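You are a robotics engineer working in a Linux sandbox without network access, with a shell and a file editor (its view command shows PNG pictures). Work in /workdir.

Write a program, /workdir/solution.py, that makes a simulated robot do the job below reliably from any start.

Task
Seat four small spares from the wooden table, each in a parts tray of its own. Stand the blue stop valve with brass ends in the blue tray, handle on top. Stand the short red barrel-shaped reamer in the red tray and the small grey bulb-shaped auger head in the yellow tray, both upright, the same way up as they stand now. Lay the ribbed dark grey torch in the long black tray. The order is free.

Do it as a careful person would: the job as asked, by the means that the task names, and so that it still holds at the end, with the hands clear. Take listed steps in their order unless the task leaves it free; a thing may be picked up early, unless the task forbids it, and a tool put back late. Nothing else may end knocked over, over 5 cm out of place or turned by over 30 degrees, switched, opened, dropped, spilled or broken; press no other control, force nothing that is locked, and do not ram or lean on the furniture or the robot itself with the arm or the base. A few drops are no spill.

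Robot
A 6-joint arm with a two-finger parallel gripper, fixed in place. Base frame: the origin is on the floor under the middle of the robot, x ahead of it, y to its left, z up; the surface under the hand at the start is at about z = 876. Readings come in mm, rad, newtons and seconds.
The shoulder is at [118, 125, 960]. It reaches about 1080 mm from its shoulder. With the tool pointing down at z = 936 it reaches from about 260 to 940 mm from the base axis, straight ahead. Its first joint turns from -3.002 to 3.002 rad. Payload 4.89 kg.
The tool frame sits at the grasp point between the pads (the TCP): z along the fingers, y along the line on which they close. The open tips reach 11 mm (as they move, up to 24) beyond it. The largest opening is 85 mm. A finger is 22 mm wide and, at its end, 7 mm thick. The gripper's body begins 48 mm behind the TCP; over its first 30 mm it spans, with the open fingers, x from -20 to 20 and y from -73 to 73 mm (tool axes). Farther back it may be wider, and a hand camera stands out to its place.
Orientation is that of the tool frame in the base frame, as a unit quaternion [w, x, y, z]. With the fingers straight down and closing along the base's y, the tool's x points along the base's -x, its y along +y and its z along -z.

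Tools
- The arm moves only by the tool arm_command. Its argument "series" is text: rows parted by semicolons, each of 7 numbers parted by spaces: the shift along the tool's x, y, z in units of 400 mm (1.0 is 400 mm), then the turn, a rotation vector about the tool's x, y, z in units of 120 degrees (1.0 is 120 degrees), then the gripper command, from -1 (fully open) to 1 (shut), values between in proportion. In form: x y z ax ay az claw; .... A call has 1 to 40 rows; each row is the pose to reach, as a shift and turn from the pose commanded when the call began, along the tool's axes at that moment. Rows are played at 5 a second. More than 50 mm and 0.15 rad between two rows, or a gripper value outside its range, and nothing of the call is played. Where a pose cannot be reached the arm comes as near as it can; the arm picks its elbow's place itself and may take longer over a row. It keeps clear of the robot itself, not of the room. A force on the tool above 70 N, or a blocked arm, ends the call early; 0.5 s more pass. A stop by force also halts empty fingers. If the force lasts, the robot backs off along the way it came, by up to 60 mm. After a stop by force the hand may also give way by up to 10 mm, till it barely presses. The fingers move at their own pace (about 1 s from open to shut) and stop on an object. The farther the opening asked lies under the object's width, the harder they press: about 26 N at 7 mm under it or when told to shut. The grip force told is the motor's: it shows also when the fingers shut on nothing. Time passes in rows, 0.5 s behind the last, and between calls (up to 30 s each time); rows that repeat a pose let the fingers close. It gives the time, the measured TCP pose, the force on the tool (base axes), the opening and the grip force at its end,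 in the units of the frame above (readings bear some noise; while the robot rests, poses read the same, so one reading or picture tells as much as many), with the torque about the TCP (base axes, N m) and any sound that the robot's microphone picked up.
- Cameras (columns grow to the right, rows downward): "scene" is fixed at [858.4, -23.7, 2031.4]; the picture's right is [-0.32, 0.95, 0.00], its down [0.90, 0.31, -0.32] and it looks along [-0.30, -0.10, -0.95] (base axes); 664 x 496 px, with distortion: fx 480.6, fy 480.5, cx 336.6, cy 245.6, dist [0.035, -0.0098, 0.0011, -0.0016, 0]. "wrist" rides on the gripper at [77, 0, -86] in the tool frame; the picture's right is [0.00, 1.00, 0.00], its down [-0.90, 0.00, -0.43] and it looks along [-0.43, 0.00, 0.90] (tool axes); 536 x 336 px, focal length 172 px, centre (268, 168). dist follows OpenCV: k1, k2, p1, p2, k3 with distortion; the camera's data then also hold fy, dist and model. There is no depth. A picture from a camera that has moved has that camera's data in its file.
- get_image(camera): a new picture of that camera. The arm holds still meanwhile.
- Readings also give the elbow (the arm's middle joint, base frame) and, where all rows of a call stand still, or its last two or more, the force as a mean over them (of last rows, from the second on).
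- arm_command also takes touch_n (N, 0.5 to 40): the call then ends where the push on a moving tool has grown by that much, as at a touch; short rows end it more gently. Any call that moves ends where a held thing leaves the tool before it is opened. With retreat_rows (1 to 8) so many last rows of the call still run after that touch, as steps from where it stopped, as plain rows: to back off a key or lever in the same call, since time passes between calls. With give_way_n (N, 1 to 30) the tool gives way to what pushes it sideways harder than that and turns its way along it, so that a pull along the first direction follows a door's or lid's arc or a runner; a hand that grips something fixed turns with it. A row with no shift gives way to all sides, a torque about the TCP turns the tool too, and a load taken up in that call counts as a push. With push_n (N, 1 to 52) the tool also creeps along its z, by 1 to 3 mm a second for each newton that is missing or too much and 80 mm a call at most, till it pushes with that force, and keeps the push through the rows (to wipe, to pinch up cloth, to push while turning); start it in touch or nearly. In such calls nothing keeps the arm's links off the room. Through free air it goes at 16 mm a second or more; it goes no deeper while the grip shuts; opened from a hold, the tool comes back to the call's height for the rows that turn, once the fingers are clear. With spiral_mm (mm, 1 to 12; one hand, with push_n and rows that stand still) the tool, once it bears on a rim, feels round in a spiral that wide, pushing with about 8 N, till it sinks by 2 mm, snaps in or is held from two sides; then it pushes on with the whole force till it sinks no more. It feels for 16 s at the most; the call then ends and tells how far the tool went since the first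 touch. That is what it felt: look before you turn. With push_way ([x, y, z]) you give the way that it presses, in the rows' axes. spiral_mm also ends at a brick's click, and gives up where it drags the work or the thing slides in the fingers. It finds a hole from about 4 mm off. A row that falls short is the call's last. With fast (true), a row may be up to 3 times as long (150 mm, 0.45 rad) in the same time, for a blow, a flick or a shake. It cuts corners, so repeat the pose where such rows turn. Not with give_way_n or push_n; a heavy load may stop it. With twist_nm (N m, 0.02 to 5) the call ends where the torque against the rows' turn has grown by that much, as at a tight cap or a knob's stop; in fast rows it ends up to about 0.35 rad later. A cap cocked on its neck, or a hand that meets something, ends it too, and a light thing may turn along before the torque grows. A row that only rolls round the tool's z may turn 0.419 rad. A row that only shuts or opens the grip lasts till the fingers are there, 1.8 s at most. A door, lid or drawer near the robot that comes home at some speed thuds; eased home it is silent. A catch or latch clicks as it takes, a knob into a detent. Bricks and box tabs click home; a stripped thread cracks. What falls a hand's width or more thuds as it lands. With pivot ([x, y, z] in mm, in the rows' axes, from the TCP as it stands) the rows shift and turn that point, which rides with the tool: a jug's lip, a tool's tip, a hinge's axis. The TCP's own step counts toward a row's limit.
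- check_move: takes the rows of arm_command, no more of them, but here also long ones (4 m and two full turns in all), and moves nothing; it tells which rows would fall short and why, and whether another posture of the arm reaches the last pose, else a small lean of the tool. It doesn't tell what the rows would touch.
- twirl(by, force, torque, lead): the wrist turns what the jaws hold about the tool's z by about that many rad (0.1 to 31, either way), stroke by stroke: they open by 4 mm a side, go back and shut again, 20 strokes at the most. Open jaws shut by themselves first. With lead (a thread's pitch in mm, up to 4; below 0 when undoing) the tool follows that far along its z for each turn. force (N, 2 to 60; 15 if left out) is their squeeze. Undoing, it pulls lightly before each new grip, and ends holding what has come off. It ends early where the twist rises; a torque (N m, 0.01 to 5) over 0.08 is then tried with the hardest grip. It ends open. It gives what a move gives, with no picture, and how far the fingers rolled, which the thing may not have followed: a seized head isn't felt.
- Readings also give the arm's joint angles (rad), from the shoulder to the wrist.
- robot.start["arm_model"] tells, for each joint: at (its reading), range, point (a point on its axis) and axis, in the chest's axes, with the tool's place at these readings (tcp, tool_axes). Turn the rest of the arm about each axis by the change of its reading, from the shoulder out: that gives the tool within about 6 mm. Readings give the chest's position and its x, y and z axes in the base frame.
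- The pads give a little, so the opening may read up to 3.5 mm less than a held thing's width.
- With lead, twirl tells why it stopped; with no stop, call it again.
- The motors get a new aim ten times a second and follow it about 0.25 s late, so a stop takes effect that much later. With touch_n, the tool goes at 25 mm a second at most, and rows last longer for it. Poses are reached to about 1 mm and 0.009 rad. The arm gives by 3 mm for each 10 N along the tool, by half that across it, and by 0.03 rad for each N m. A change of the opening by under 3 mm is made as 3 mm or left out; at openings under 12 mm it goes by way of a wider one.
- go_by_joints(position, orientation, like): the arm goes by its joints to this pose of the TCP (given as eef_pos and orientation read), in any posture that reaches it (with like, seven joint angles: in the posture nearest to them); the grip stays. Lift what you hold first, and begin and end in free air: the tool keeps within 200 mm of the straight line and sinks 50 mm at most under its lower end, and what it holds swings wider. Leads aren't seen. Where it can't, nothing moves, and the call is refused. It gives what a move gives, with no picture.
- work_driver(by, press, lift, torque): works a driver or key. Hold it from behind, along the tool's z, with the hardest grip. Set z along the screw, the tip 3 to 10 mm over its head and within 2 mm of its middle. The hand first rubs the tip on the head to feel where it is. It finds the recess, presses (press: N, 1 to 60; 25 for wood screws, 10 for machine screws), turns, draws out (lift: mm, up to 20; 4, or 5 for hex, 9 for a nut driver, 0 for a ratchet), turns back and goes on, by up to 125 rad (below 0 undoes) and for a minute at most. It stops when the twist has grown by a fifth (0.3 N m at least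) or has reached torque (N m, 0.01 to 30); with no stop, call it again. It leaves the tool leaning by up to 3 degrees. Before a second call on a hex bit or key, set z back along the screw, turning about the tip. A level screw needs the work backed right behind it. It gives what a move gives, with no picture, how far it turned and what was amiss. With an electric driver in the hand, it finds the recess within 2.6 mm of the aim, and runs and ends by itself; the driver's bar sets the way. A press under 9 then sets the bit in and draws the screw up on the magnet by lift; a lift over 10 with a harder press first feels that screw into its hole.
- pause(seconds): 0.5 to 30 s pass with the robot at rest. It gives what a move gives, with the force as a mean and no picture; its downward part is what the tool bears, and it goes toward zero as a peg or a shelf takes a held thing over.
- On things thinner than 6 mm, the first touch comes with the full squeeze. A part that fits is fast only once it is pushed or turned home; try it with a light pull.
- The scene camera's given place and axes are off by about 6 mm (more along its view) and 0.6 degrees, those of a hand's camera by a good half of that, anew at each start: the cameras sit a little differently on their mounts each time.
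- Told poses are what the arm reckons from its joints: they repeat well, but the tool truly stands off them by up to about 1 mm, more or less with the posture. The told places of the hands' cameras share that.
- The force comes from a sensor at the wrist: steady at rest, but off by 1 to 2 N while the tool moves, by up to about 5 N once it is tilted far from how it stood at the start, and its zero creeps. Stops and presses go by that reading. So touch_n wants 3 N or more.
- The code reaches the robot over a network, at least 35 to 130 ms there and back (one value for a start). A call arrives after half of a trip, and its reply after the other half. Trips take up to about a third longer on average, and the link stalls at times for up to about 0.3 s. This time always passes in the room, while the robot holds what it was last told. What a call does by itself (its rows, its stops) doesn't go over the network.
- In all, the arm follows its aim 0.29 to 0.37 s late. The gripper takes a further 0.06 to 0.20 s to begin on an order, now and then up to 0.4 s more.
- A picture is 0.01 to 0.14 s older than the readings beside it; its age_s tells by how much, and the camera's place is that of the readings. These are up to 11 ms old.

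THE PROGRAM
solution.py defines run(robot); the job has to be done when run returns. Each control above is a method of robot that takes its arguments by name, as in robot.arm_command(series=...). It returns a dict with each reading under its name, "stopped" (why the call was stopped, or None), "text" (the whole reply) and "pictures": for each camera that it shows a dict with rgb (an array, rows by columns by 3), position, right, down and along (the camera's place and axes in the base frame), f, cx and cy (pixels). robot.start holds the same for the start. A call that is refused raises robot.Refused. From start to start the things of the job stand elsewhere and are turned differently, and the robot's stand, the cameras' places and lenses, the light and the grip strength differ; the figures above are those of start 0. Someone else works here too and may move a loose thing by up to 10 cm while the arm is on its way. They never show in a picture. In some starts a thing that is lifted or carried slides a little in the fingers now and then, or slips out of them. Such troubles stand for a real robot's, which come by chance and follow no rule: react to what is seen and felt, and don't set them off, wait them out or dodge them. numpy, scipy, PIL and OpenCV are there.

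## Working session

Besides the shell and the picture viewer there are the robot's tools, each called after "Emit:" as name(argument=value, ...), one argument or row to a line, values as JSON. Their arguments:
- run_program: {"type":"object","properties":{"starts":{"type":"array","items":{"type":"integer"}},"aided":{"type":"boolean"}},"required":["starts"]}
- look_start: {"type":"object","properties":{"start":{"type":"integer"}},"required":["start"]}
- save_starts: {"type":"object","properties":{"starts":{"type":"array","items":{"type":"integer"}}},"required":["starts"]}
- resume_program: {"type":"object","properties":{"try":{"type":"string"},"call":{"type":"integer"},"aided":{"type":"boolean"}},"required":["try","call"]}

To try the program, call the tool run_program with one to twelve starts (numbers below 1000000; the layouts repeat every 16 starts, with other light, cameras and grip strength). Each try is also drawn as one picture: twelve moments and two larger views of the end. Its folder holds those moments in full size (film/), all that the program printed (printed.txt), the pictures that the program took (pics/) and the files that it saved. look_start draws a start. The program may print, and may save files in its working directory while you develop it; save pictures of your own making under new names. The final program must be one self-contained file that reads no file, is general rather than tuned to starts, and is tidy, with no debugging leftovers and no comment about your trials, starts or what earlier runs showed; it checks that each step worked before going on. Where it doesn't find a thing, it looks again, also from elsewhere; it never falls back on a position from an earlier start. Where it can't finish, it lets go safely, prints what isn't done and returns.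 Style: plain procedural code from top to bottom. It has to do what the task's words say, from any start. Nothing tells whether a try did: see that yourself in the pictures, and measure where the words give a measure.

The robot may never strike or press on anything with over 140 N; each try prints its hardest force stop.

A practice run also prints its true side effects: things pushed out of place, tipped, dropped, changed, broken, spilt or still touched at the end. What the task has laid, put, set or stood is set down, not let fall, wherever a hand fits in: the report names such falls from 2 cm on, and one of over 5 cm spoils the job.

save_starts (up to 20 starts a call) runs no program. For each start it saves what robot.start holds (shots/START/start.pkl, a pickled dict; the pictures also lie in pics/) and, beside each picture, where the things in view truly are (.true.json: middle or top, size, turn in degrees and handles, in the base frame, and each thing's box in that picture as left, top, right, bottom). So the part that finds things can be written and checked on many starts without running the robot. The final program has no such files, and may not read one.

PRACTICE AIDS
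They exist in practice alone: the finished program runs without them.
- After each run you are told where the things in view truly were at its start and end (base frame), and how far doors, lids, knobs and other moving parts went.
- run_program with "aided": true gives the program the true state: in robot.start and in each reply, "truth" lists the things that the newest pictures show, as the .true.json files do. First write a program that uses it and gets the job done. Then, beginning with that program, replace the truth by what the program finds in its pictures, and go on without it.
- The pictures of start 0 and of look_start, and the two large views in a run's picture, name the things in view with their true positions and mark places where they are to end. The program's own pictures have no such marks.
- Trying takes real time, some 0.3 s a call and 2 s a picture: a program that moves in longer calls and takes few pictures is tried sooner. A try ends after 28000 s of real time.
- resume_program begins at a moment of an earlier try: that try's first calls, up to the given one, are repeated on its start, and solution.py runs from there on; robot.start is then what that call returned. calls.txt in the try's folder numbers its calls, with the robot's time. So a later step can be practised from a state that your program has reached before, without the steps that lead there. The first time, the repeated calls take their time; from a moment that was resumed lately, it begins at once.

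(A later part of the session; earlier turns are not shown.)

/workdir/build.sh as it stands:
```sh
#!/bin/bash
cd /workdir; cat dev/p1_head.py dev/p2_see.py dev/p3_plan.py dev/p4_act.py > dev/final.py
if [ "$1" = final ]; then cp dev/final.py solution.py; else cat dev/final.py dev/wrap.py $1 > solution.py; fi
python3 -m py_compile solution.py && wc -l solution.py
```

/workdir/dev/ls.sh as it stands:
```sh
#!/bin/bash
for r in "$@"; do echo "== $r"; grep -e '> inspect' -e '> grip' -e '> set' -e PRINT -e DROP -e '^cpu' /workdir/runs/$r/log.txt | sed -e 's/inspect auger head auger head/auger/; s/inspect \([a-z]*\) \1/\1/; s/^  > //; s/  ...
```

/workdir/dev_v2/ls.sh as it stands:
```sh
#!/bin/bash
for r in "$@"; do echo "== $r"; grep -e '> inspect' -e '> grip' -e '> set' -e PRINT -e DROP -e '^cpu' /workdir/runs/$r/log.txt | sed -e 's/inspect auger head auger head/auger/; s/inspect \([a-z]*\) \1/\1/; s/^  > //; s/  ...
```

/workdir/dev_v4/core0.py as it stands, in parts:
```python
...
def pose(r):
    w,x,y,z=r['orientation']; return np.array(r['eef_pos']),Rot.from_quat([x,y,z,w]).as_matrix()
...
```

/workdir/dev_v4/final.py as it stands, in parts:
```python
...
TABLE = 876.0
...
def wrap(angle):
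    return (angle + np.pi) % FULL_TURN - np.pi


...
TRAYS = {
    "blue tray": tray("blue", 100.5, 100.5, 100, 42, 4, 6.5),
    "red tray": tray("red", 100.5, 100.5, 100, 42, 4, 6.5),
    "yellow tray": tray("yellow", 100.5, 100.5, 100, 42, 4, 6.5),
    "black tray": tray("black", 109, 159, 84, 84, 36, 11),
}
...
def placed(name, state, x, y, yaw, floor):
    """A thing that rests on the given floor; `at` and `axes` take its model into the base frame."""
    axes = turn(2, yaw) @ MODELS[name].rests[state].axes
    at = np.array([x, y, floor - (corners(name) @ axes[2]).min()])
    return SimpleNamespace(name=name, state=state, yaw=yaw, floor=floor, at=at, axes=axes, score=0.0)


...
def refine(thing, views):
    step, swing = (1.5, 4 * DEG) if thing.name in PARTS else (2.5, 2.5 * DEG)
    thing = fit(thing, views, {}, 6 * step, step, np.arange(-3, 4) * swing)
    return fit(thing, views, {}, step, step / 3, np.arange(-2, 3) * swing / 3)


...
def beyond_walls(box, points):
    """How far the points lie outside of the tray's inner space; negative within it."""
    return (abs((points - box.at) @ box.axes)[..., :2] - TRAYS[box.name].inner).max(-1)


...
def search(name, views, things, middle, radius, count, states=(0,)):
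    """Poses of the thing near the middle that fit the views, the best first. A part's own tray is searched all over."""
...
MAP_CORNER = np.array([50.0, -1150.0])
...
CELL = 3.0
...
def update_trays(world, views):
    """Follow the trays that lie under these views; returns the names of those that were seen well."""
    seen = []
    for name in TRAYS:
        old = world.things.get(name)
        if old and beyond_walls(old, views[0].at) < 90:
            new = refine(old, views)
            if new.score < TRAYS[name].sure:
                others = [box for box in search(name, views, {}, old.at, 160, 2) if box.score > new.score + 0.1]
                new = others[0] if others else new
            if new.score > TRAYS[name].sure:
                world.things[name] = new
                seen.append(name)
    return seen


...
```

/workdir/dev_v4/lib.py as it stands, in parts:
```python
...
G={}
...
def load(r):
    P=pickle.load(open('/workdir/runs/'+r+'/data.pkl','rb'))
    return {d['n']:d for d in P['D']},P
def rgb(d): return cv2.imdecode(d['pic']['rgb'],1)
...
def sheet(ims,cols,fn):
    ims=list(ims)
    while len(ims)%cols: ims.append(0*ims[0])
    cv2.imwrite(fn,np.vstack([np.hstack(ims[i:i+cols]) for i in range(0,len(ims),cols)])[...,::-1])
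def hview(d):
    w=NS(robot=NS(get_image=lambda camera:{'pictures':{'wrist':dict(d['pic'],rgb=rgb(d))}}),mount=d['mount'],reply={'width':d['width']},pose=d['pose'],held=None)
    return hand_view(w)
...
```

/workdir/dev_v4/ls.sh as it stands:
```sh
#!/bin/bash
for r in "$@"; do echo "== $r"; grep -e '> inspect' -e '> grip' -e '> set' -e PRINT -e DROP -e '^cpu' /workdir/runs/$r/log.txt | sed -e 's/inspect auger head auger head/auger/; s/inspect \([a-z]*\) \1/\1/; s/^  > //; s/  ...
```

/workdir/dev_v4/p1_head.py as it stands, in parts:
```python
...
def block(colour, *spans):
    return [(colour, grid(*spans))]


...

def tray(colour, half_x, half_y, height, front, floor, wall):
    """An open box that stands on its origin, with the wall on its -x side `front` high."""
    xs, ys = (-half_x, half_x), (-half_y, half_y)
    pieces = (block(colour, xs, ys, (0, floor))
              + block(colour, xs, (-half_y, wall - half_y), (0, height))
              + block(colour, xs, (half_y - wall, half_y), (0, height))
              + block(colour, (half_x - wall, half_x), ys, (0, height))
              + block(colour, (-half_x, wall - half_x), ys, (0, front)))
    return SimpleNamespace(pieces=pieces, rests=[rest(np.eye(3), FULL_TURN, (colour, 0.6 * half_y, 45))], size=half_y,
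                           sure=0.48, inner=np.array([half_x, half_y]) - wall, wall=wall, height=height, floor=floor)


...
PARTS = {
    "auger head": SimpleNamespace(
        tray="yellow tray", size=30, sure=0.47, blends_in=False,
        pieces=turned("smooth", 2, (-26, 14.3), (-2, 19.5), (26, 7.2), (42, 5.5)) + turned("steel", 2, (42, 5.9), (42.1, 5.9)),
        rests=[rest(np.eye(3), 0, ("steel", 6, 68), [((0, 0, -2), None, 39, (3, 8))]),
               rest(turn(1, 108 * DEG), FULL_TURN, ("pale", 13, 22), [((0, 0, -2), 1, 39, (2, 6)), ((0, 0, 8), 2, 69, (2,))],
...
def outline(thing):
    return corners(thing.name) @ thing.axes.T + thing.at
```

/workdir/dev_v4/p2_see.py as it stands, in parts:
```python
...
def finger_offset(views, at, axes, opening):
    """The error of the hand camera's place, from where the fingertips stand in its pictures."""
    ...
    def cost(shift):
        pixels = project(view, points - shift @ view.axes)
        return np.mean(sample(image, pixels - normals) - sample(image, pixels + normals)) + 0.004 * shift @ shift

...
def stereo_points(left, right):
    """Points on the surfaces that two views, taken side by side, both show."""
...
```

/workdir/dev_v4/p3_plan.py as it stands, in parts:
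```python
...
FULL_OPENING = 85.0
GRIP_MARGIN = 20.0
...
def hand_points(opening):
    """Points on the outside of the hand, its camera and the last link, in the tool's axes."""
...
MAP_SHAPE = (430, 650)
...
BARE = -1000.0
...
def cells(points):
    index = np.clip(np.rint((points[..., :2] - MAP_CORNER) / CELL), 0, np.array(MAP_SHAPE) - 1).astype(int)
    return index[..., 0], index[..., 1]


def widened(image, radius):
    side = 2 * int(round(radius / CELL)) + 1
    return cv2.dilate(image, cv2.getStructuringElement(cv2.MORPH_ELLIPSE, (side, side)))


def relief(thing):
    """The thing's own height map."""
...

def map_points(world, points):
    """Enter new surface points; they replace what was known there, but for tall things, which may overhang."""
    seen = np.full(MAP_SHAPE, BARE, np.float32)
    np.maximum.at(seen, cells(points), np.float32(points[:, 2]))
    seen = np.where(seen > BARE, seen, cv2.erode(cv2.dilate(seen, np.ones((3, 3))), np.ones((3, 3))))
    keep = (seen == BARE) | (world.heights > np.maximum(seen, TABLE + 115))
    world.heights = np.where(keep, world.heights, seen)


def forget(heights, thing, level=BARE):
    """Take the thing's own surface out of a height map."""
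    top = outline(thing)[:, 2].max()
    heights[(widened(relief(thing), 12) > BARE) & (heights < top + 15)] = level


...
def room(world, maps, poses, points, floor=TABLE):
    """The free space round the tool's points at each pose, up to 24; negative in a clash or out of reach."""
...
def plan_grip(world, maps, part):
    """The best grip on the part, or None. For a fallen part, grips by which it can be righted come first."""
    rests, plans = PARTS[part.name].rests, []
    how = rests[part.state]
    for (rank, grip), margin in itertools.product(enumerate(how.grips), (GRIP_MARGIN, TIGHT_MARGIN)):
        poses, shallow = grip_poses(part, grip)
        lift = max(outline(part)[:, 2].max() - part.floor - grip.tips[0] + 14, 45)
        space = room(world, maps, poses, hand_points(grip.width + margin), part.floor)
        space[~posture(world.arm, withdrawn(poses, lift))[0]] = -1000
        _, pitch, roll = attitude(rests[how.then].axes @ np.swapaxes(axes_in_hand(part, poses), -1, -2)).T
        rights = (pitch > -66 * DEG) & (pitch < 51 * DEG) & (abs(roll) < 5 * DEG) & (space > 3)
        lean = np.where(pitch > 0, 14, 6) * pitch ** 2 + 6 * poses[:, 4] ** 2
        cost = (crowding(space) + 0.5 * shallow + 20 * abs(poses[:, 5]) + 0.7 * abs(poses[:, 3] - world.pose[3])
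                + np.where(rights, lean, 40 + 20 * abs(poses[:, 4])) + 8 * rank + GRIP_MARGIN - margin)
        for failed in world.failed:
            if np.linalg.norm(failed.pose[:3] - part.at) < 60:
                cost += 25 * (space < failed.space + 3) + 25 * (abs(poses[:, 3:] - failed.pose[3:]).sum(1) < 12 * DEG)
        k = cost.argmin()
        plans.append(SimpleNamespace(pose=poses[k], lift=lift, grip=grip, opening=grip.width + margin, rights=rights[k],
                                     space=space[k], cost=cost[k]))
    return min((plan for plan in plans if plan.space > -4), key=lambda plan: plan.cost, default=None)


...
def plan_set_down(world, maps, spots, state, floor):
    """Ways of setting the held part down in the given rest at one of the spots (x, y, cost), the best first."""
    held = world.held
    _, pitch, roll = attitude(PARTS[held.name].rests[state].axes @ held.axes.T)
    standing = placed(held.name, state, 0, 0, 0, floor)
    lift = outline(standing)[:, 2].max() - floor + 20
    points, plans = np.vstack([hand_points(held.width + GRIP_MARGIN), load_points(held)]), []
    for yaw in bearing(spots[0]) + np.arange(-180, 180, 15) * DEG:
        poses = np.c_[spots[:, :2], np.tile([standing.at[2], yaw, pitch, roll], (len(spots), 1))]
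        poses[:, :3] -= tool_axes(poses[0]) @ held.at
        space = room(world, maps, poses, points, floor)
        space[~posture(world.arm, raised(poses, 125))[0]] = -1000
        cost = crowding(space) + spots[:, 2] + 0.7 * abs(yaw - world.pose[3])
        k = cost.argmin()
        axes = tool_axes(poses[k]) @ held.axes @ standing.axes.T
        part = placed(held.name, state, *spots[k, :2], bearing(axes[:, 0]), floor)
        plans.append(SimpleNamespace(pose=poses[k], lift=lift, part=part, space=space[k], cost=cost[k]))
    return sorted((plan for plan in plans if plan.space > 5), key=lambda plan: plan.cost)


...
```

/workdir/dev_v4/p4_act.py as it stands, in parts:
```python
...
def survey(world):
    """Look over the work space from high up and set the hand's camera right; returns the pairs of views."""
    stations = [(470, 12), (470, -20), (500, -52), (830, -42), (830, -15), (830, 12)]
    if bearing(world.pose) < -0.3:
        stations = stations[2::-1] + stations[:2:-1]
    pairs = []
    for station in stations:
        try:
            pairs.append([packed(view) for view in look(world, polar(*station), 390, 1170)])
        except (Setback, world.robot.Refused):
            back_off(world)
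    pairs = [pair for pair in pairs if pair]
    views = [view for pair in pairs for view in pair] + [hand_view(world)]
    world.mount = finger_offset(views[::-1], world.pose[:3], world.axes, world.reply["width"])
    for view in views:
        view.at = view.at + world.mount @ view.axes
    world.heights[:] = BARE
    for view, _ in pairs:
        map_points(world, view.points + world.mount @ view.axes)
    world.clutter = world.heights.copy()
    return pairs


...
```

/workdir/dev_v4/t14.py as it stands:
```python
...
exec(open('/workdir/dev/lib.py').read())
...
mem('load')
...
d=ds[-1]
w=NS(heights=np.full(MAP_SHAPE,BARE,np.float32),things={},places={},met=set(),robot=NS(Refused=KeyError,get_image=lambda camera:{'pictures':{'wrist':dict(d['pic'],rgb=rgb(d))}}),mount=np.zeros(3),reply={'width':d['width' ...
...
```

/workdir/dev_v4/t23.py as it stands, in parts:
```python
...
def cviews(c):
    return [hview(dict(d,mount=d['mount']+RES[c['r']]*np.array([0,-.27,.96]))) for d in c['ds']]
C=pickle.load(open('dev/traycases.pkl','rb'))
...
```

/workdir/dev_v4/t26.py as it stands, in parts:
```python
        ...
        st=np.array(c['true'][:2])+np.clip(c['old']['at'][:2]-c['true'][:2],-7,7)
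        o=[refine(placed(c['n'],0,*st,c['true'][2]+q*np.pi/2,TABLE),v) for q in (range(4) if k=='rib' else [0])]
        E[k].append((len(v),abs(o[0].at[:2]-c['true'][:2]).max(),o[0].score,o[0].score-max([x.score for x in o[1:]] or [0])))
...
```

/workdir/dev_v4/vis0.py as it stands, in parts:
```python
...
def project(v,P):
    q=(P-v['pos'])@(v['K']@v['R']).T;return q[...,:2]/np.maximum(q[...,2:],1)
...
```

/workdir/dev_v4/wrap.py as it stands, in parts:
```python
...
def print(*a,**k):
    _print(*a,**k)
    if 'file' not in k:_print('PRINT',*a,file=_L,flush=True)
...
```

```bash
cd /workdir; cat dev/t23.py; cat dev/t18.py; cat dev/t16.py; cat dev/t14.py; cat dev/t12.py; ls runs; ls runs/016*start0* 2>/dev/null | head
```

```text
exec(open('/workdir/dev/lib.py').read())
RES={'015_start1':2,'015_start12':2.2,'015_start14':2,'015_start15':1,'015_start18':1.5,'015_start19':6.3,'015_start21':6.3,'015_start24':.5,'015_start4':2.7,'015_start7':1.2,'016_start22':3,'016_start26':3.3,'016_start27':2,'016_start29':1.8,'016_start32':2.2,'016_start34':1.5,'016_start35':2.2,'016_start37':2,'016_start39':-2.3,'016_start9':4.8}
def cviews(c):
    return [hview(dict(d,mount=d['mount']+RES[c['r']]*np.array([0,-.27,.96]))) for d in c['ds']]
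C=pickle.load(open('dev/traycases.pkl','rb'))
if __name__=='__main__':
    S=[c for c in C if len(c['ds'])==2 and c['n']!='black tray'][::4][:42]
    V=[cviews(c) for c in S]
    def mk(colour,xf,xb,hy,h,front,wall):
        xs,ys=(-xf,xb),(-hy,hy)
        return (block(colour,xs,ys,(0,4))+block(colour,xs,(-hy,wall-hy),(0,h))+block(colour,xs,(hy-wall,hy),(0,h))+block(colour,(xb-wall,xb),ys,(0,h))+block(colour,(-xf,wall-xf),ys,(0,front)))
    def sc(p):
        for n in list(TRAYS)[:3]: TRAYS[n].pieces=mk(n.split()[0],*p)
        return np.mean([match(placed(c['n'],0,*c['true'],TABLE),v,np.zeros((1,3)))[0] for c,v in zip(S,V)])
    p=np.array([100.5,100.5,100.5,100,42,6.5]);print(sc(p))
    for it in range(3):
        for k in (2,3,1,0,4,5):
            o=[(sc(p+np.eye(6)[k]*e),e) for e in ((-4,-2,0,2,4) if it==0 else (-2,-1,0,1,2))]
            p[k]+=max(o)[1]
        for dv in ([1,1,1,-1.3,0,0],[0,0,1,-1.3,0,0]):
            o=[(sc(p+np.array(dv)*e),e) for e in (-2,-1,0,1,2)];p+=np.array(dv)*max(o)[1]
        print(p,max(o)[0],flush=True)
exec(open('/workdir/dev/lib.py').read())
D,P=load('016_start32');ims=[]
for a,b in((136,138),(156,158),(176,178),(188,190)):
    things={k:NS(**v) for k,v in D[b]['things'].items()}
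    vs=[without_rims(hview(D[k]),things) for k in(a,b)]
    t=truth(D[b],'reamer');print(a,'tray',things['red tray'].at,'cam',vs[0].at,vs[1].at)
    for y in range(30,48,3):
        print('  y',y,['%.2f'%match(placed('reamer',1,t['centre'][0],y,yaw,880),vs,np.zeros((1,3)))[0] for yaw in(0,np.pi)],end='')
    print()
    for v in vs:
        u=project(v,np.array(t['centre'],float));im=cv2.resize(cv2.getRectSubPix(np.uint8(v.rgb*(0.5+0.5*v.maps['seen'][...,None])),(90,90),tuple(map(float,u))),None,fx=3.5,fy=3.5,interpolation=cv2.INTER_CUBIC)
        for y,c in((42,(0,255,0)),(33,(255,255,0))):
            p=(project(v,outline(placed('reamer',1,t['centre'][0],y,0,880)))-u+45)*3.5
            cv2.polylines(im,[cv2.convexHull(np.int32(p))],True,c,1)
        ims.append(im)
    print([(x.state,x.at,round(x.score,2)) for x in search('reamer',vs,things,np.array([460,70,900.]),190,5,range(3))[:5]])
sheet(ims,4,'dev/o.png')
exec(open('/workdir/dev/lib.py').read())
ims=[]
for r in sys.argv[1:]:
    D,P=load(r)
    for k in ('clutter','heights'):
        h=P[k][60:360,100:520];im=cv2.applyColorMap(np.uint8(np.clip((h-TABLE+15)*1.1,0,255)),cv2.COLORMAP_TURBO);im[h==BARE]=0
        im[cv2.dilate(np.uint8(h>TABLE+108),np.ones((3,3)))>0]=(255,255,255)
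        ims.append(cv2.resize(im[...,::-1],None,fx=1.5,fy=1.5,interpolation=0))
sheet(ims,2,'dev/o.png')
import resource,time
exec(open('/workdir/dev/lib.py').read())
D,P=load('015_start12')
ds=[d for d in D.values() if 'survey' in d['who']]
mem('load')
it=iter(zip(ds[0:12:2],ds[1:12:2]))
def flook(w,*a):
    a,b=next(it);v=[hview(a),hview(b)];v[0].points=stereo_points(*v);return v
sc=[d for d in D.values() if d['cam']=='scene'][0]
G['look']=flook;G['scene_view']=lambda w:make_view(dict(sc['pic'],rgb=rgb(sc)))
d=ds[-1]
w=NS(heights=np.full(MAP_SHAPE,BARE,np.float32),things={},places={},met=set(),robot=NS(Refused=KeyError,get_image=lambda camera:{'pictures':{'wrist':dict(d['pic'],rgb=rgb(d))}}),mount=np.zeros(3),reply={'width':d['width']},pose=d['pose'],axes=d['axes'],held=None)
take_stock(w);mem('done')
for t in w.things.values(): print(t.name,t.at,round(t.score,2))
from t9 import *
import functools
@functools.lru_cache(2)
def survey_map(r):
    f=f'/workdir/dev/cl_{r}.npy'
    if os.path.exists(f): return np.load(f)
    D,_=load(r);S=[k for k in sorted(D) if 'survey' in D[k]['who'] and D[k]['cam']=='wrist'];w=NS(heights=np.full(MAP_SHAPE,BARE,np.float32))
    for k in S:D[k]['mount']=D[max(D)]['mount']
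    for i,j in zip(S[::2],S[1::2]): map_points(w,stereo_points(hview(D[i]),hview(D[j])))
    np.save(f,w.heights);return w.heights
def one(c):
    r,n,name=c;D,P=load(r);d=D[n];t=truth(d,name);vs=[hview(d),hview(D[n+2])];T=true_trays(r,d);st=true_state(name,t)
    pts=stereo_points(*vs);cl=survey_map(r).copy();w=NS(heights=cl.copy(),clutter=cl,things=T,met={name},places={})
    t0=next(truth(x,name) for x in D.values() if truth(x,name));p=placed(name,0,*t0['centre'][:2],np.radians(t0['yaw']),TABLE)
    w.clutter[widened(relief(p),12)>BARE]=TABLE
    map_points(w,pts)
    t0=time.time();vs=[without_rims(v,T) for v in vs];mid=np.r_[(vs[0].at+vs[1].at)[:2]/2,896];w.places[name]=[mid]
    f=weighed(w,search(name,vs,T,mid,190,5,range(len(PARTS[name].rests))),pts)
    e=lambda p:np.linalg.norm((p.at-t['centre'])[:2])
    good=[p for p in f if p.state==st and e(p)<14];wrong=[p for p in f if p.state!=st and e(p)<40];false=[p for p in f if e(p)>=40]
    g=lambda l:l[0].score if l else 0
    return (name,st,holder(T,np.array(t['centre'])) or 'table',r,n,g(good),g(wrong),g(false),e(good[0]) if good else -1,time.time()-t0,false[0] if false else None)
if __name__=='__main__':
    runs=sorted(os.path.basename(x) for p in sys.argv[2:] for x in glob.glob('/workdir/runs/'+p))

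    C=[c for c in pairs(runs) if sys.argv[1]=='all' or c[2][:5] in sys.argv[1]];print(len(C))
    for r in runs: survey_map(r)
    R=Pool(2).map(one,C,1);K={}
    for x in R:K.setdefault(x[:3],[]).append(x)
    for k,v in sorted(K.items()):
        a=np.array([x[5:10] for x in v]);print(*k,len(v),'true %.2f-%.2f-%.2f'%(a[:,0].min(),np.median(a[:,0]),a[:,0].max()),'other %.2f false %.2f'%(a[:,1].max(),a[:,2].max()),'margin %.2f'%(a[:,0]-a[:,1:3].max(1)).min(),'err %.1f t %.1f'%(a[:,3].max(),a[:,4].mean()))
        for x in v:
            if x[5]<max(x[6:8])+0.03 or x[7]>0.85*PARTS[k[0]].sure+.03:print('     ',x[3],x[4],np.round(x[5:8],2).tolist(),x[10] and (x[10].state,x[10].at))
002_start0
003_start0
003_start13
003_start2
004_start0
004_start13
004_start2
006_start0
007_start1
007_start3
007_start4
007_start5
008_start10
008_start11
008_start6
008_start7
008_start8
008_start9
009_start0
009_start13
009_start2
010_start2
011_start0
011_start1
011_start13
011_start4
012_start1
013_start1
014_start3
014_start5
014_start6
015_start1
015_start12
015_start14
015_start15
015_start18
015_start19
015_start21
015_start22
015_start24
015_start4
015_start7
015_start9
016_start22
016_start26
016_start27
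016_start29
016_start32
016_start34
016_start35
016_start37
016_start39
016_start9
```

View /workdir/start0/pics/000_scene.png

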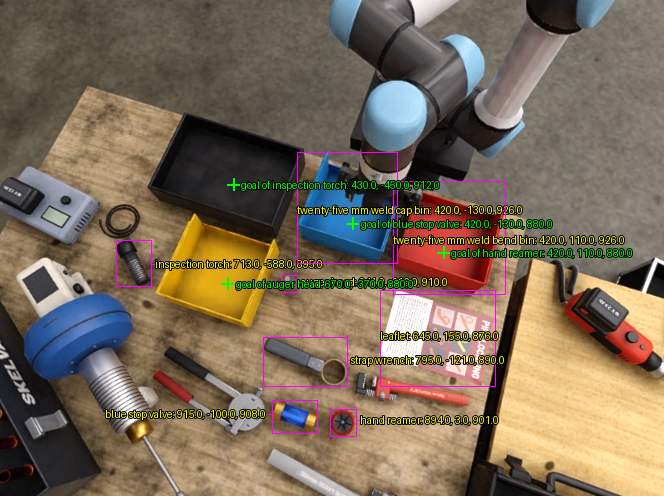

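```bash
cd /workdir; python3 dev/t16.py 016_start32 016_start34 015_start19; ls runs/016_start32; dev/ls.sh 016_start32 016_start34
```

```text
calls.txt
data.pkl
film
film.png
log.txt
pics
printed.txt
solution.py
== 016_start32
auger s0 0.63 at [641 -215 902 ] yaw 0 err [0 0] z910 t0
grip [641 -214 903] [111 -10 0 ] space 17 open 59 r True
set [668 -371 908] [116 -10 0 ] space 18 state 0 True
auger s0 0.62 at [669 -371 906 ] yaw 0 err [0 0] z914 t0
valve s0 0.62 at [915 -98 898 ] yaw 90 err [0 1] z908 t0
grip [915 -98 939 ] [90 0 0] space 24 open 48 r True
DROP valve 9 24 [685 -73 1058]
PRINT valve: it slipped out of the fingers
valve s1 0.68 at [755 -74 898 ] yaw 93 err [-7 1] z904 t61
grip [799 -72 943] [-177 10 0 ] space 18 open 70 r True
PRINT valve: it slipped out of the fingers
valve s2 0.77 at [664 -45 897] yaw 127 err [-7 -5] z897 t98
valve s2 0.80 at [664 -45 897] yaw 125 err [-7 -5] z897 t98
grip [721 -5 901] [-144 35 0 ] space 12 open 70 r True
set [452 -114 970 ] [-143 -62 0 ] space 8 state 0 False
valve s0 0.58 at [462 -108 902 ] yaw 127 err [0 -0] z912 t0
reamer s0 0.86 at [894 2 901] yaw 0 err [0 -0] z901 t0
grip [894 2 902] [-149 0 0 ] space 24 open 70 r True
DROP reamer 23 27 [470 85 1027]
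PRINT reamer: it slipped out of the fingers
reamer s1 0.66 at [484 81 905] yaw 183 err [0 0] z907 t90
grip [479 86 919] [2 25 -24 ] space 18 open 71 r True
PRINT reamer: it slipped out of the fingers
reamer s1 0.55 at [497 42 905] yaw 90 err [51 -0 ] z907 t90
inspect reamer None
  x3
reamer s1 0.64 at [447 41 905] yaw -3 err [1 -0] z907 t90
reamer s1 0.73 at [446 43 905] yaw 0 err [0 1] z907 t90
grip [442 46 918] [-90 15 18] space 12 open 70 r False
PRINT reamer: the fingers did not close on it
reamer s1 0.75 at [444 32 905] yaw -3 err [-0 -9] z907 t90
grip [442 34 915] [-92 10 12 ] space 6 open 70 r False
PRINT reamer: it is no longer where it was seen
reamer s1 0.82 at [444 34 905] yaw -4 err [-0 -7] z907 t90
grip [443 36 913] [-94 10 8] space 8 open 70 r False
PRINT reamer: it slipped out of the fingers
reamer s1 0.54 at [353 41 905] yaw 89 err [1 -131] z906 t90
reamer s1 0.53 at [355 154 905] yaw 184 err [3 -19 ] z906 t90
PRINT reamer: it or its tray was not found
torch s0 0.80 at [713 -587 895] yaw 230 err [0 0] z895 t4
grip [711 -590 902] [-129 5 0 ] space 24 open 52 r True
DROP torch 12 21 [515 -484 1070 ]
PRINT torch: it slipped out of the fingers
torch s0 0.52 at [408 -347 931] yaw 224 err [0 0] z931 t176
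torch s0 0.50 at [408 -348 931] yaw 222 err [0 -0] z931 t176
grip [406 -354 943] [-137 -5 -12 ] space 17 open 52 r True
PRINT torch: it is no longer where it was seen
torch s0 0.47 at [414 -353 931] yaw 234 err [6 -5] z931 t176
grip [413 -358 941] [-125 -5 -8 ] space 16 open 52 r True
set [428 -454 942] [-126 -5 -0 ] space 24 state 0 True
torch s0 0.50 at [434 -450 931] yaw 235 err [0 0] z931 t162
PRINT Not done: reamer
cpu 264.438311036 mem 278
== 016_start34
auger s0 0.61 at [558 -152 902 ] yaw 0 err [-1 -0] z910 t0
grip [564 -149 909] [24 -35 0 ] space 12 open 59 r True
DROP auger 9 16 [611 -257 1040 ]
PRINT auger: it slipped out of the fingers
auger s1 0.55 at [596 -328 898] yaw 271 err [-3 5] z896 t108
auger s1 0.63 at [597 -329 898] yaw 271 err [-2 4] z896 t108
grip [601 -336 904] [1 -25 -4 ] space 9 open 89 r False
PRINT auger: -1.09412 is not a number from -1 to 1
cpu 65.547110199 mem 276Traceback (most recent call last):
  File "/workdir/dev/t16.py", line 6, in <module>
    h=P[k][60:360,100:520];im=cv2.applyColorMap(np.uint8(np.clip((h-TABLE+15)*1.1,0,255)),cv2.COLORMAP_TURBO);im[h==BARE]=0
      ~^^^
KeyError: 'clutter'
```

```bash
cd /workdir; cat > dev/t27.py <<'E'
exec(open('/workdir/dev/lib.py').read())
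import glob,os
ims=[]
for r in sorted(glob.glob('runs/01[56]*')):
    if not os.path.exists(r+'/data.pkl'): continue
    D,P=load(r[5:]);h=P['heights']
    m=np.uint8(h>TABLE+108)
    n,lab,st,c=cv2.connectedComponentsWithStats(cv2.dilate(m,np.ones((5,5))))
    o=[]
    for k in range(1,n):
        xy=c[k][::-1]*CELL+MAP_CORNER
        cnt=int(m[lab==k].sum())
        if 300<np.hypot(*xy)<1000 and -750<xy[1]<260: o.append(f"({xy[0]:.0f},{xy[1]:.0f}) n{cnt} h{h[lab==k].max()-TABLE:.0f}")
    print(r[5:],' '.join(o))
E
python3 dev/t27.py
```

```text
015_start1 (373,-13) n14 h112 (410,-17) n17 h111 (504,-217) n4 h286 (812,-566) n13 h137 (838,-514) n34 h168
015_start12 (528,-133) n4 h117 (532,-10) n2 h115 (837,-514) n21 h155 (910,135) n3 h133
015_start14 (380,-250) n1 h110 (502,-222) n4 h288 (854,-499) n8 h148 (916,-2) n4 h169
015_start15 (851,-475) n91 h191 (930,60) n4 h173
015_start18 (476,40) n4 h118 (507,45) n7 h120 (527,-11) n12 h117 (533,29) n1 h117 (805,-312) n7 h168 (839,-466) n53 h165
015_start19 (348,-85) n6 h136 (388,-10) n6 h115 (396,-244) n4 h110 (422,-22) n1 h115 (502,-224) n14 h290 (608,-467) n73 h116 (809,-564) n6 h123
015_start21 (610,-418) n5 h109 (648,-418) n4 h109 (694,-410) n4 h118 (713,-367) n6 h119 (810,-514) n5 h120 (916,96) n4 h150
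015_start24 (829,-513) n7 h122 (836,-66) n4 h159
015_start4 (349,-84) n7 h131 (504,-222) n3 h283 (586,-466) n6 h134
015_start7 (482,42) n2 h115 (490,-204) n4 h299 (819,-520) n23 h167 (844,-468) n38 h165
016_start22 (353,-238) n5 h109 (395,-238) n1 h108 (446,-238) n1 h108 (502,-222) n4 h290 (524,-461) n11 h121 (554,-249) n5 h119 (612,124) n4 h162 (816,-571) n22 h166 (838,-513) n14 h150
016_start26 (314,155) n1 h166 (852,-503) n47 h169 (950,22) n2 h133
016_start27 (499,-222) n13 h296 (512,-616) n29 h112 (565,-474) n3 h108 (632,72) n2 h143 (682,-294) n6 h172 (694,-92) n4 h144 (837,-522) n29 h177
016_start29 (624,-476) n10 h127 (834,-511) n26 h152 (926,-40) n8 h119
016_start32 (320,16) n6 h156 (461,171) n9 h129 (518,-34) n1 h116 (568,-11) n3 h145
016_start34 (467,17) n1 h115 (496,-208) n6 h295 (779,242) n1 h286 (853,-471) n87 h180
016_start35 (350,-73) n5 h213 (364,-226) n2 h129 (374,-10) n1 h108 (388,-225) n5 h129 (476,-91) n1 h155 (502,-224) n4 h295 (505,23) n4 h116 (616,-254) n12 h118 (610,146) n4 h164 (814,-2) n4 h178
016_start37 (667,-386) n3 h127 (834,-466) n19 h169
016_start39 (779,-594) n2 h111
016_start9 (773,239) n1 h277 (924,98) n6 h169
```

```bash
cd /workdir; python3 - <<'E'
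import re
def sub(f,a,b,n=1):
    s=open(f).read();assert s.count(a)==n,(f,a,s.count(a));open(f,'w').write(s.replace(a,b))
P3='dev/p3_plan.py';P4='dev/p4_act.py';P2='dev/p2_see.py';P1='dev/p1_head.py'
sub(P3,'''    """Enter new surface points; they replace what was known there, but for tall things, which may overhang."""
    seen = np.full(MAP_SHAPE, BARE, np.float32)
    np.maximum.at(seen, cells(points), np.float32(points[:, 2]))
''','''    """Enter new surface points; they replace what was known there, but for tall things, which may overhang.

    Lone specks high in the air are false matches and are left out.
    """
    seen = np.full(MAP_SHAPE, BARE, np.float32)
    np.maximum.at(seen, cells(points), np.float32(points[:, 2]))
    known, tall = (np.c_[np.argwhere(seen > level) * CELL, seen[seen > level]] for level in (BARE, TABLE + 105))
    seen[seen > TABLE + 105] = np.where(cKDTree(known).query(tall, k=[20])[0][:, 0] < 20, tall[:, 2], BARE)
''')
sub(P3,'''        space = room(world, maps, poses, hand_points(grip.width + margin), part.floor)
''','''        opening = min(grip.width + margin, FULL_OPENING)
        space = room(world, maps, poses, hand_points(opening), part.floor)
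''')
sub(P3,"grip=grip, opening=grip.width + margin, rights=rights[k],\n                                     space=space[k], cost=cost[k]))","grip=grip, opening=opening, rights=rights[k],\n                                     space=space[k], cost=cost[k]))")
sub(P3,"0.5 * shallow + 20 * abs(poses[:, 5])","0.5 * shallow + 50 * abs(poses[:, 5])")
sub(P3,"hand_points(held.width + GRIP_MARGIN)","hand_points(min(held.width + GRIP_MARGIN, FULL_OPENING))")
sub(P4,'''    world.mount = finger_offset(views[::-1], world.pose[:3], world.axes, world.reply["width"])
''','''    world.mount = finger_offset(views[::-1], world.pose[:3], world.axes, world.reply["width"])

    # The fingertips tell little about the camera's height; the level at which the table comes out does.
    levels = np.concatenate([view.points[:, 2] + world.mount @ view.axes[:, 2] - TABLE for view, _ in pairs] + [[0]])
    world.mount += np.median(levels[abs(levels) < 9]) * np.array([0, -0.27, 0.96])
''')
E
./build.sh >/dev/null; cat > dev/t28.py <<'E'
exec(open('/workdir/dev/lib.py').read())
ims=[]
for r in sys.argv[1:]:
    D,P=load(r)
    ds=[d for d in D.values() if 'survey' in d['who']]
    it=iter(zip(ds[0:12:2],ds[1:12:2]))
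    def flook(w,*a):
        a,b=next(it);v=[hview(a),hview(b)];v[0].points=stereo_points(*v);return v
    G['look']=flook
    d=ds[-1]
    w=NS(heights=np.full(MAP_SHAPE,BARE,np.float32),things={},places={},met=set(),robot=NS(Refused=KeyError,get_image=lambda camera:{'pictures':{'wrist':dict(d['pic'],rgb=rgb(d))}}),mount=np.zeros(3),reply={'width':d['width']},pose=d['pose'],axes=d['axes'],held=None)
    pairs=survey(w)
    raw=np.full(MAP_SHAPE,BARE,np.float32)
    for v,_ in pairs:
        p=v.points+w.mount@v.axes;np.maximum.at(raw,cells(p),np.float32(p[:,2]))
    h=w.heights;print(r,'mount',w.mount,'was',D[max(D)]['mount'],'level',np.median(h[abs(h-TABLE)<9])-TABLE)
    s=np.s_[60:360,100:520]
    im=cv2.applyColorMap(np.uint8(np.clip((h[s]-TABLE+15)*1.1,0,255)),cv2.COLORMAP_TURBO);im[h[s]==BARE]=0
    im[cv2.dilate(np.uint8((raw>TABLE+108)&(h<raw-8)),np.ones((3,3)))[s]>0]=(255,0,255)
    im[cv2.dilate(np.uint8(h[s]>TABLE+112),np.ones((2,2)))>0]=(255,255,255)
    ims.append(cv2.resize(im[...,::-1],None,fx=1.5,fy=1.5,interpolation=0))
sheet(ims,2,'dev/o.png')
E
python3 dev/t28.py 016_start35 015_start19 016_start27 015_start21
```

```text
016_start35 mount [-1.2 -0.6 -1.1] was [-1.2  0.1 -3.6] level 0.2510376
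015_start19 mount [-1.1 -4.5  5.5] was [-1.1 -2.9 -0.1] level 2.052246
016_start27 mount [2.1 0.6 5.4] was [2.1 1.2 3.3] level 1.2216187
015_start21 mount [-1.7 -1.8  2.5] was [-1.7 -0.2 -3.2] level 1.5565186
```

View /workdir/dev/o.png

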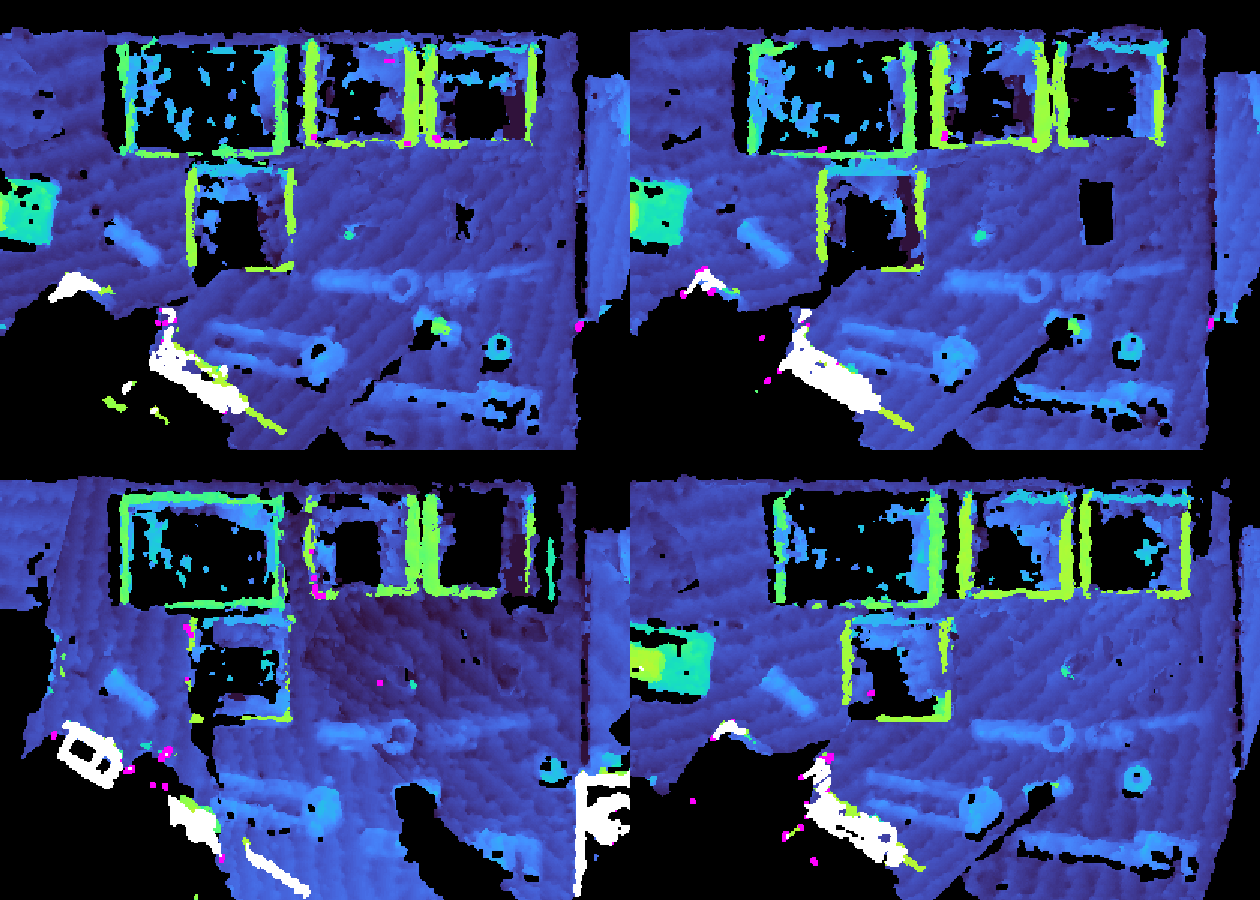

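```bash
cd /workdir; cat > dev/ed.py <<'E'
def sub(f,a,b,n=1):
    s=open(f).read();assert s.count(a)==n,(f,a,s.count(a));open(f,'w').write(s.replace(a,b))
P3='dev/p3_plan.py';P4='dev/p4_act.py';P2='dev/p2_see.py';P1='dev/p1_head.py'
E
grep -n "def tray\|^TRAYS" dev/p*.py; python3 - <<'E'
exec(open('dev/ed.py').read())
sub(P3,'''def map_points(world, points):
    """Enter new surface points; they replace what was known there, but for tall things, which may overhang.

    Lone specks high in the air are false matches and are left out.
    """
    seen = np.full(MAP_SHAPE, BARE, np.float32)
    np.maximum.at(seen, cells(points), np.float32(points[:, 2]))
    known, tall = (np.c_[np.argwhere(seen > level) * CELL, seen[seen > level]] for level in (BARE, TABLE + 105))
    seen[seen > TABLE + 105] = np.where(cKDTree(known).query(tall, k=[20])[0][:, 0] < 20, tall[:, 2], BARE)
''','''def drop_specks(heights):
    """Lone specks high over well seen ground are false matches."""
    known = heights > BARE
    doubtful = (heights > TABLE + 105) & (cv2.blur(np.float32(known), (15, 15)) > 0.35)
    surface, specks = (np.c_[np.argwhere(mask) * CELL, heights[mask]] for mask in (known, doubtful))
    heights[doubtful] = np.where(cKDTree(surface).query(specks, k=[20])[0][:, 0] < 20, specks[:, 2], BARE)


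def map_points(world, points):
    """Enter new surface points; they replace what was known there, but for tall things, which may overhang."""
    seen = np.full(MAP_SHAPE, BARE, np.float32)
    np.maximum.at(seen, cells(points), np.float32(points[:, 2]))
    drop_specks(seen)
''')
sub(P3,'''    """Take the thing's own surface out of a height map."""
    top = outline(thing)[:, 2].max()
    heights[(widened(relief(thing), 12) > BARE) & (heights < top + 15)] = level
''','''    """Take the thing's own surface out of a height map, and all that seems to be over a tray."""
    top = outline(thing)[:, 2].max() + 15 if thing.name in PARTS else np.inf
    heights[(widened(relief(thing), 12) > BARE) & (heights < top)] = level
''')
sub(P1,'''def tray(colour, half_x, half_y, height, front, floor, wall):
    """An open box that stands on its origin, with the wall on its -x side `front` high."""
''','''def tray(colour, half_x, half_y, height, front, floor, wall, ledge=0):
    """An open box that stands on its origin, with the wall on its -x side `front` high, and ledges along its sides."""
''')
sub(P1,'''(0, front)))
    return''','''(0, front)))
    for side in (-1, 1) if ledge else ():
        pieces += block(colour, (18 - half_x, half_x), (side * half_y, side * (half_y + ledge)), (height - 8, height - 3))
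    return''')
for c in ('blue','red','yellow'):
    sub(P1,f'tray("{c}", 100.5, 100.5, 100, 42, 4, 6.5)',f'tray("{c}", 99.3, 100, 100, 40.5, 4, 3.5, ledge=4)')
E
grep -n "\.wall\|\.inner\|beyond_walls" dev/p*.py
```

```text
dev/p1_head.py:77:def tray(colour, half_x, half_y, height, front, floor, wall):
dev/p1_head.py:89:TRAYS = {
dev/p3_plan.py:275:def tray_spots(box):
dev/p2_see.py:229:    for box in (things[name] for name in TRAYS if name in things and beyond_walls(things[name], thing.at) < 150):
dev/p2_see.py:230:        beyond = beyond_walls(box, outline(thing)[::3] + shifts[:, None])
dev/p2_see.py:231:        within = beyond_walls(box, thing.at) < 2
dev/p2_see.py:232:        clear &= beyond.max(1) < slack if within else beyond.min(1) > TRAYS[box.name].wall - slack
dev/p2_see.py:287:def beyond_walls(box, points):
dev/p2_see.py:289:    return (abs((points - box.at) @ box.axes)[..., :2] - TRAYS[box.name].inner).max(-1)
dev/p2_see.py:294:    return next((name for name in TRAYS if name in things and beyond_walls(things[name], point) < 2), None)
dev/p2_see.py:335:        if own and radius < 250 and beyond_walls(own, middle) < 40:
dev/p2_see.py:336:            starts.append((own.at + 30 * UP, TRAYS[own.name].inner.max()))
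dev/p4_act.py:221:        if old and beyond_walls(old, views[0].at) < 90:
```

```bash
cd /workdir; ./build.sh >/dev/null; sed -e "s/^M=.*/M={'rib':(99.3,100,100,40.5,3.5,4),'rib6':(100,100,100,40.5,6,4),'rib5':(99.5,100,100,40.5,5,4)}/" -e "s/if k=='rib' else/if k in('rib','rib6') else/" dev/t26.py > dev/t29.py; time (python3 dev/t29.py 0 & python3 dev/t29.py 1 > /tmp/o1; wait; cat /tmp/o1)
```

```text
rib 1 17 err [ 2.2  5.2 13.1] score [10.3 28.3 66.8] margin [2.2 2.9 3.7 7. ]
rib 2 47 err [2.  4.3 8.6] score [26.1 46.2 70.2] margin [-13.1  -0.4   3.4  13.3]
rib6 1 17 err [ 2.3  5.4 12.3] score [ 9.2 26.8 65.7] margin [-0.7 -0.5 -0.3  7.1]
rib6 2 47 err [2.1 4.3 9.4] score [26.  45.  67.7] margin [-10.8  -0.6   2.8  11.3]
rib5 1 17 err [ 2.2  5.3 10.5] score [10.3 26.2 65.4] margin [10.3 11.4 26.2 65.4]
rib5 2 47 err [2.  4.3 8.6] score [25.9 46.1 69.4] margin [25.9 35.2 46.1 69.4]
rib 1 9 err [ 1.8  9.5 23.7] score [ 9.9 32.2 67. ] margin [-4.8 -4.3 -3.8 11. ]
rib 2 54 err [ 2.   4.7 17.4] score [26.4 45.  69.6] margin [-3.3 -0.1  1.4 10.8]
rib6 1 9 err [ 1.9  6.4 15.3] score [ 8.5 30.4 67.9] margin [-2.9 -2.  -1.1  8. ]
rib6 2 54 err [ 2.2  4.6 13.5] score [25.3 45.7 68. ] margin [-1.8  1.1  2.5 10.8]
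rib5 1 9 err [ 1.9  7.9 15.3] score [ 9.7 30.4 68.3] margin [ 9.7 20.1 30.4 68.3]
rib5 2 54 err [ 1.9  4.4 13.5] score [25.9 45.  69. ] margin [25.9 35.7 45.  69. ]
real	1m25.455s
user	2m43.624s
sys	0m0.750s
```

```bash
cd /workdir; python3 - <<'E'
exec(open('dev/ed.py').read())
for c in ('blue','red','yellow'):
    sub(P1,f'tray("{c}", 99.3, 100, 100, 40.5, 4, 3.5, ledge=4)',f'tray("{c}", 100, 100, 100, 40.5, 4, 6, ledge=4)')
sub(P4,'''            new = refine(old, views)
            if new.score < TRAYS[name].sure:
                others = [box for box in search(name, views, {}, old.at, 160, 2) if box.score > new.score + 0.1]
                new = others[0] if others else new
''','''            new, *others = (refine(placed(name, 0, *old.at[:2], old.yaw + k * np.pi / 2, TABLE), views) for k in range(4))
            new = max([new] + [box for box in others if box.score > new.score + 0.03], key=lambda box: box.score)
            if new.score < TRAYS[name].sure:
                others = [box for box in search(name, views, {}, old.at, 160, 2) if box.score > new.score + 0.1]
                new = others[0] if others else new
''')
E
./build.sh >/dev/null; cat > dev/t30.py <<'E'
__name__='x';exec(open('/workdir/dev/t23.py').read())
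S=C[int(sys.argv[1])::4];R=[]
for c in S:
    v=cviews(c);old=NS(**c['old']);w=NS(things={c['n']:old})
    seen=update_trays(w,v);new=w.things[c['n']]
    e=lambda t:abs(t.at[:2]-c['true'][:2]).max();y=lambda t:np.degrees(abs(wrap(t.yaw-c['true'][2])))
    tr=placed(c['n'],0,*c['true'],TABLE)
    R.append((c['n']=='black tray',len(v),beyond_walls(tr,v[0].at),bool(seen),e(old),e(new),y(old),y(new),new.score))
pickle.dump(R,open(f'/tmp/r{sys.argv[1]}.pkl','wb'))
E
time (python3 dev/t30.py 0 & python3 dev/t30.py 1; wait); python3 - <<'E'
import pickle,numpy as np
np.set_printoptions(precision=1,suppress=True,linewidth=200)
R=np.array(pickle.load(open('/tmp/r0.pkl','rb'))+pickle.load(open('/tmp/r1.pkl','rb')),float)
for b in (0,1):
  for n in (1,2):
    for lo,hi in ((-200,-40),(-40,0),(0,40),(40,200)):
        q=R[(R[:,0]==b)&(R[:,1]==n)&(R[:,2]>=lo)&(R[:,2]<hi)];s=q[q[:,3]==1]
        if len(s):print(b,n,lo,hi,len(q),len(s),'old',np.percentile(s[:,4],[50,90,100]),'new',np.percentile(s[:,5],[50,90,100]),'wrong yaw old/new',(s[:,6]>20).sum(),(s[:,7]>20).sum(),'score',np.percentile(s[:,8]*100,[0,50]))
E
```

```text
0 1 -200 -40 18 13 old [2.6 7.8 8.9] new [2.3 4.  4.5] wrong yaw old/new 2 0 score [58.  65.8]
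0 1 -40 0 9 9 old [ 5.8 14.  14.4] new [3.  3.8 4.4] wrong yaw old/new 4 0 score [58.2 69. ]
0 2 -200 -40 51 50 old [ 4.5 10.1 32. ] new [ 2.6  4.7 28.8] wrong yaw old/new 11 2 score [57.6 70.2]
0 2 -40 0 14 13 old [ 3.5 13.2 15.7] new [1.6 4.2 4.6] wrong yaw old/new 0 1 score [54.2 62.4]
0 2 0 40 10 8 old [ 3.6  7.5 13.8] new [1.5 4.2 4.9] wrong yaw old/new 0 0 score [50.2 68.3]
0 2 40 200 19 9 old [3.7 4.4 4.6] new [0.9 2.1 2.2] wrong yaw old/new 2 0 score [51.4 76.2]
1 1 -200 -40 7 2 old [2.7 4.4 4.8] new [5.5 5.6 5.6] wrong yaw old/new 0 0 score [49.2 50.1]
1 2 -200 -40 15 15 old [2.7 4.5 6.8] new [ 3.3  8.  11. ] wrong yaw old/new 1 1 score [48.7 56.8]
real	0m47.166s
user	1m31.465s
sys	0m0.625s
```

```bash
cd /workdir; python3 - <<'E'
exec(open('dev/ed.py').read())
sub(P4,'''            new, *others = (refine(placed(name, 0, *old.at[:2], old.yaw + k * np.pi / 2, TABLE), views) for k in range(4))
            new = max([new] + [box for box in others if box.score > new.score + 0.03], key=lambda box: box.score)
            if new.score < TRAYS[name].sure:
                others = [box for box in search(name, views, {}, old.at, 160, 2) if box.score > new.score + 0.1]
                new = others[0] if others else new
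''','''            new = refine(old, views)
            others = search(name, views, {}, old.at, 160, 2)[:1]
            others += [refine(placed(name, 0, *box.at[:2], box.yaw + k * np.pi / 2, TABLE), views)
                       for box in [max(others + [new], key=lambda box: box.score)] for k in (1, 2, 3)]
            new = max([new] + [box for box in others if box.score > new.score + 0.03], key=lambda box: box.score)
''')
E
./build.sh >/dev/null; cat > /tmp/ev.py <<'E'
import pickle,numpy as np
np.set_printoptions(precision=1,suppress=True,linewidth=200)
R=np.array(pickle.load(open('/tmp/r0.pkl','rb'))+pickle.load(open('/tmp/r1.pkl','rb')),float)
for b in (0,1):
  for n in (1,2):
    for lo,hi in ((-200,-40),(-40,0),(0,40),(40,200)):
        q=R[(R[:,0]==b)&(R[:,1]==n)&(R[:,2]>=lo)&(R[:,2]<hi)];s=q[q[:,3]==1]
        if len(s):print(b,n,lo,hi,len(q),len(s),'old',np.percentile(s[:,4],[50,90,100]),'new',np.percentile(s[:,5],[50,90,100]),'wrong yaw old/new',(s[:,6]>20).sum(),(s[:,7]>20).sum(),'score',np.percentile(s[:,8]*100,[0,50]))
E
time (python3 dev/t30.py 0 & python3 dev/t30.py 1; wait); python3 /tmp/ev.py
```

```text
0 1 -200 -40 18 14 old [ 2.9  8.6 30.8] new [ 2.7  4.9 18.5] wrong yaw old/new 2 1 score [51.6 65.8]
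0 1 -40 0 9 9 old [ 5.8 14.  14.4] new [2.4 4.4 4.4] wrong yaw old/new 4 0 score [58.2 69.3]
0 2 -200 -40 51 51 old [ 4.6 15.3 32. ] new [ 2.7  4.7 25.7] wrong yaw old/new 11 1 score [50.3 70.4]
0 2 -40 0 14 13 old [ 3.5 13.2 15.7] new [1.6 4.2 4.6] wrong yaw old/new 0 1 score [54.2 62.4]
0 2 0 40 10 8 old [ 3.6  7.5 13.8] new [1.5 4.2 4.9] wrong yaw old/new 0 0 score [50.2 68.3]
0 2 40 200 19 9 old [3.7 4.4 4.6] new [0.9 2.1 2.2] wrong yaw old/new 2 0 score [51.4 76.2]
1 1 -200 -40 7 3 old [3.2 4.5 4.8] new [5.3 5.5 5.6] wrong yaw old/new 0 0 score [48.4 49.2]
1 2 -200 -40 15 15 old [2.7 4.5 6.8] new [ 2.7  8.  11. ] wrong yaw old/new 1 1 score [48.7 57.7]
real	1m53.377s
user	3m42.293s
sys	0m0.625s
```

```bash
cd /workdir; cat > dev/t31.py <<'E'
__name__='x';exec(open('/workdir/dev/t23.py').read())
ims=[]
for k in (0,1):
    R=pickle.load(open(f'/tmp/r{k}.pkl','rb'))
    for c,r in zip(C[k::4],R):
        if not r[0] and (r[5]>12 or r[7]>20 or (not r[3] and r[2]<-40)):
            v=cviews(c);w=NS(things={c['n']:NS(**c['old'])});update_trays(w,v);new=w.things[c['n']]
            tr=placed(c['n'],0,*c['true'],TABLE);t2=refine(tr,v)
            print(c['r'],c['n'],c['ds'][-1]['n'],np.round(r,2),'true score %.2f'%t2.score,t2.at[:2]-tr.at[:2],c['ds'][-1]['who'][:24])
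            im=v[-1].rgb.copy()
            for th,col in((tr,(0,255,0)),(new,(255,255,255))):
                for _,p in TRAYS[c['n']].pieces[1:5]:
                    p=p[p[:,2]>10][[0,1,3,2]]@th.axes.T+th.at
                    cv2.polylines(im,[np.int32(project(v[-1],p))],True,col,1)
            ims.append(im)
sheet(ims[:9],3,'dev/o.png')
E
python3 dev/t31.py
```

```text
016_start22 blue tray 129 [  0.    1.  -73.3   0.    4.4   4.4   0.    0.    0.7] true score 0.14 [12.5 13.3] hand_view<deliver<seat<s
016_start22 blue tray 168 [  0.    1.  -82.4   0.    3.1   3.1   0.    0.    0.8] true score 0.10 [-10.   14.2] hand_view<deliver<seat<s
016_start27 yellow tray 241 [ 0.   2.  34.4  0.   5.4  5.4 90.  90.   0.5] true score 0.35 [-1.7 -2.5] hand_view<look<close_vie
016_start29 yellow tray 77 [  0.    1.  -48.9   1.    1.5  18.5  89.2 180.    0.6] true score 0.66 [1.7 0. ] hand_view<deliver<seat<s
016_start37 blue tray 138 [ 0.   2.   4.8  0.  24.2 24.2  5.   5.   0.6] true score 0.50 [ 2.5 -0.8] hand_view<look<close_vie
015_start14 red tray 57 [ 0.   1.  81.8  0.  19.7 19.7  0.   0.   0.8] true score 0.35 [-0.8  0. ] hand_view<deliver<seat
015_start18 red tray 175 [  0.    2.  -66.2   1.   30.8  25.7   0.8 180.    0.5] true score 0.58 [-0.8 -0.8] hand_view<look<close_vie
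016_start22 blue tray 132 [  0.    1.  -73.3   0.    9.4   9.4   0.    0.    0.7] true score 0.17 [16.7  9.2] hand_view<deliver<seat<s
016_start32 blue tray 93 [  0.    1.  -84.2   0.    3.1   3.1   0.    0.    0.8] true score 0.04 [5.  8.3] hand_view<deliver<seat<s
016_start32 red tray 211 [  0.    2.  -29.3   1.    5.2   4.4   0.8  89.2   0.6] true score 0.50 [-2.5 -0.8] hand_view<look<close_vie
016_start37 blue tray 142 [  0.    2.  115.6   0.   24.2  24.2   5.    5.    0.6] true score 0.37 [1.7 1.7] hand_view<look<close_vie
```

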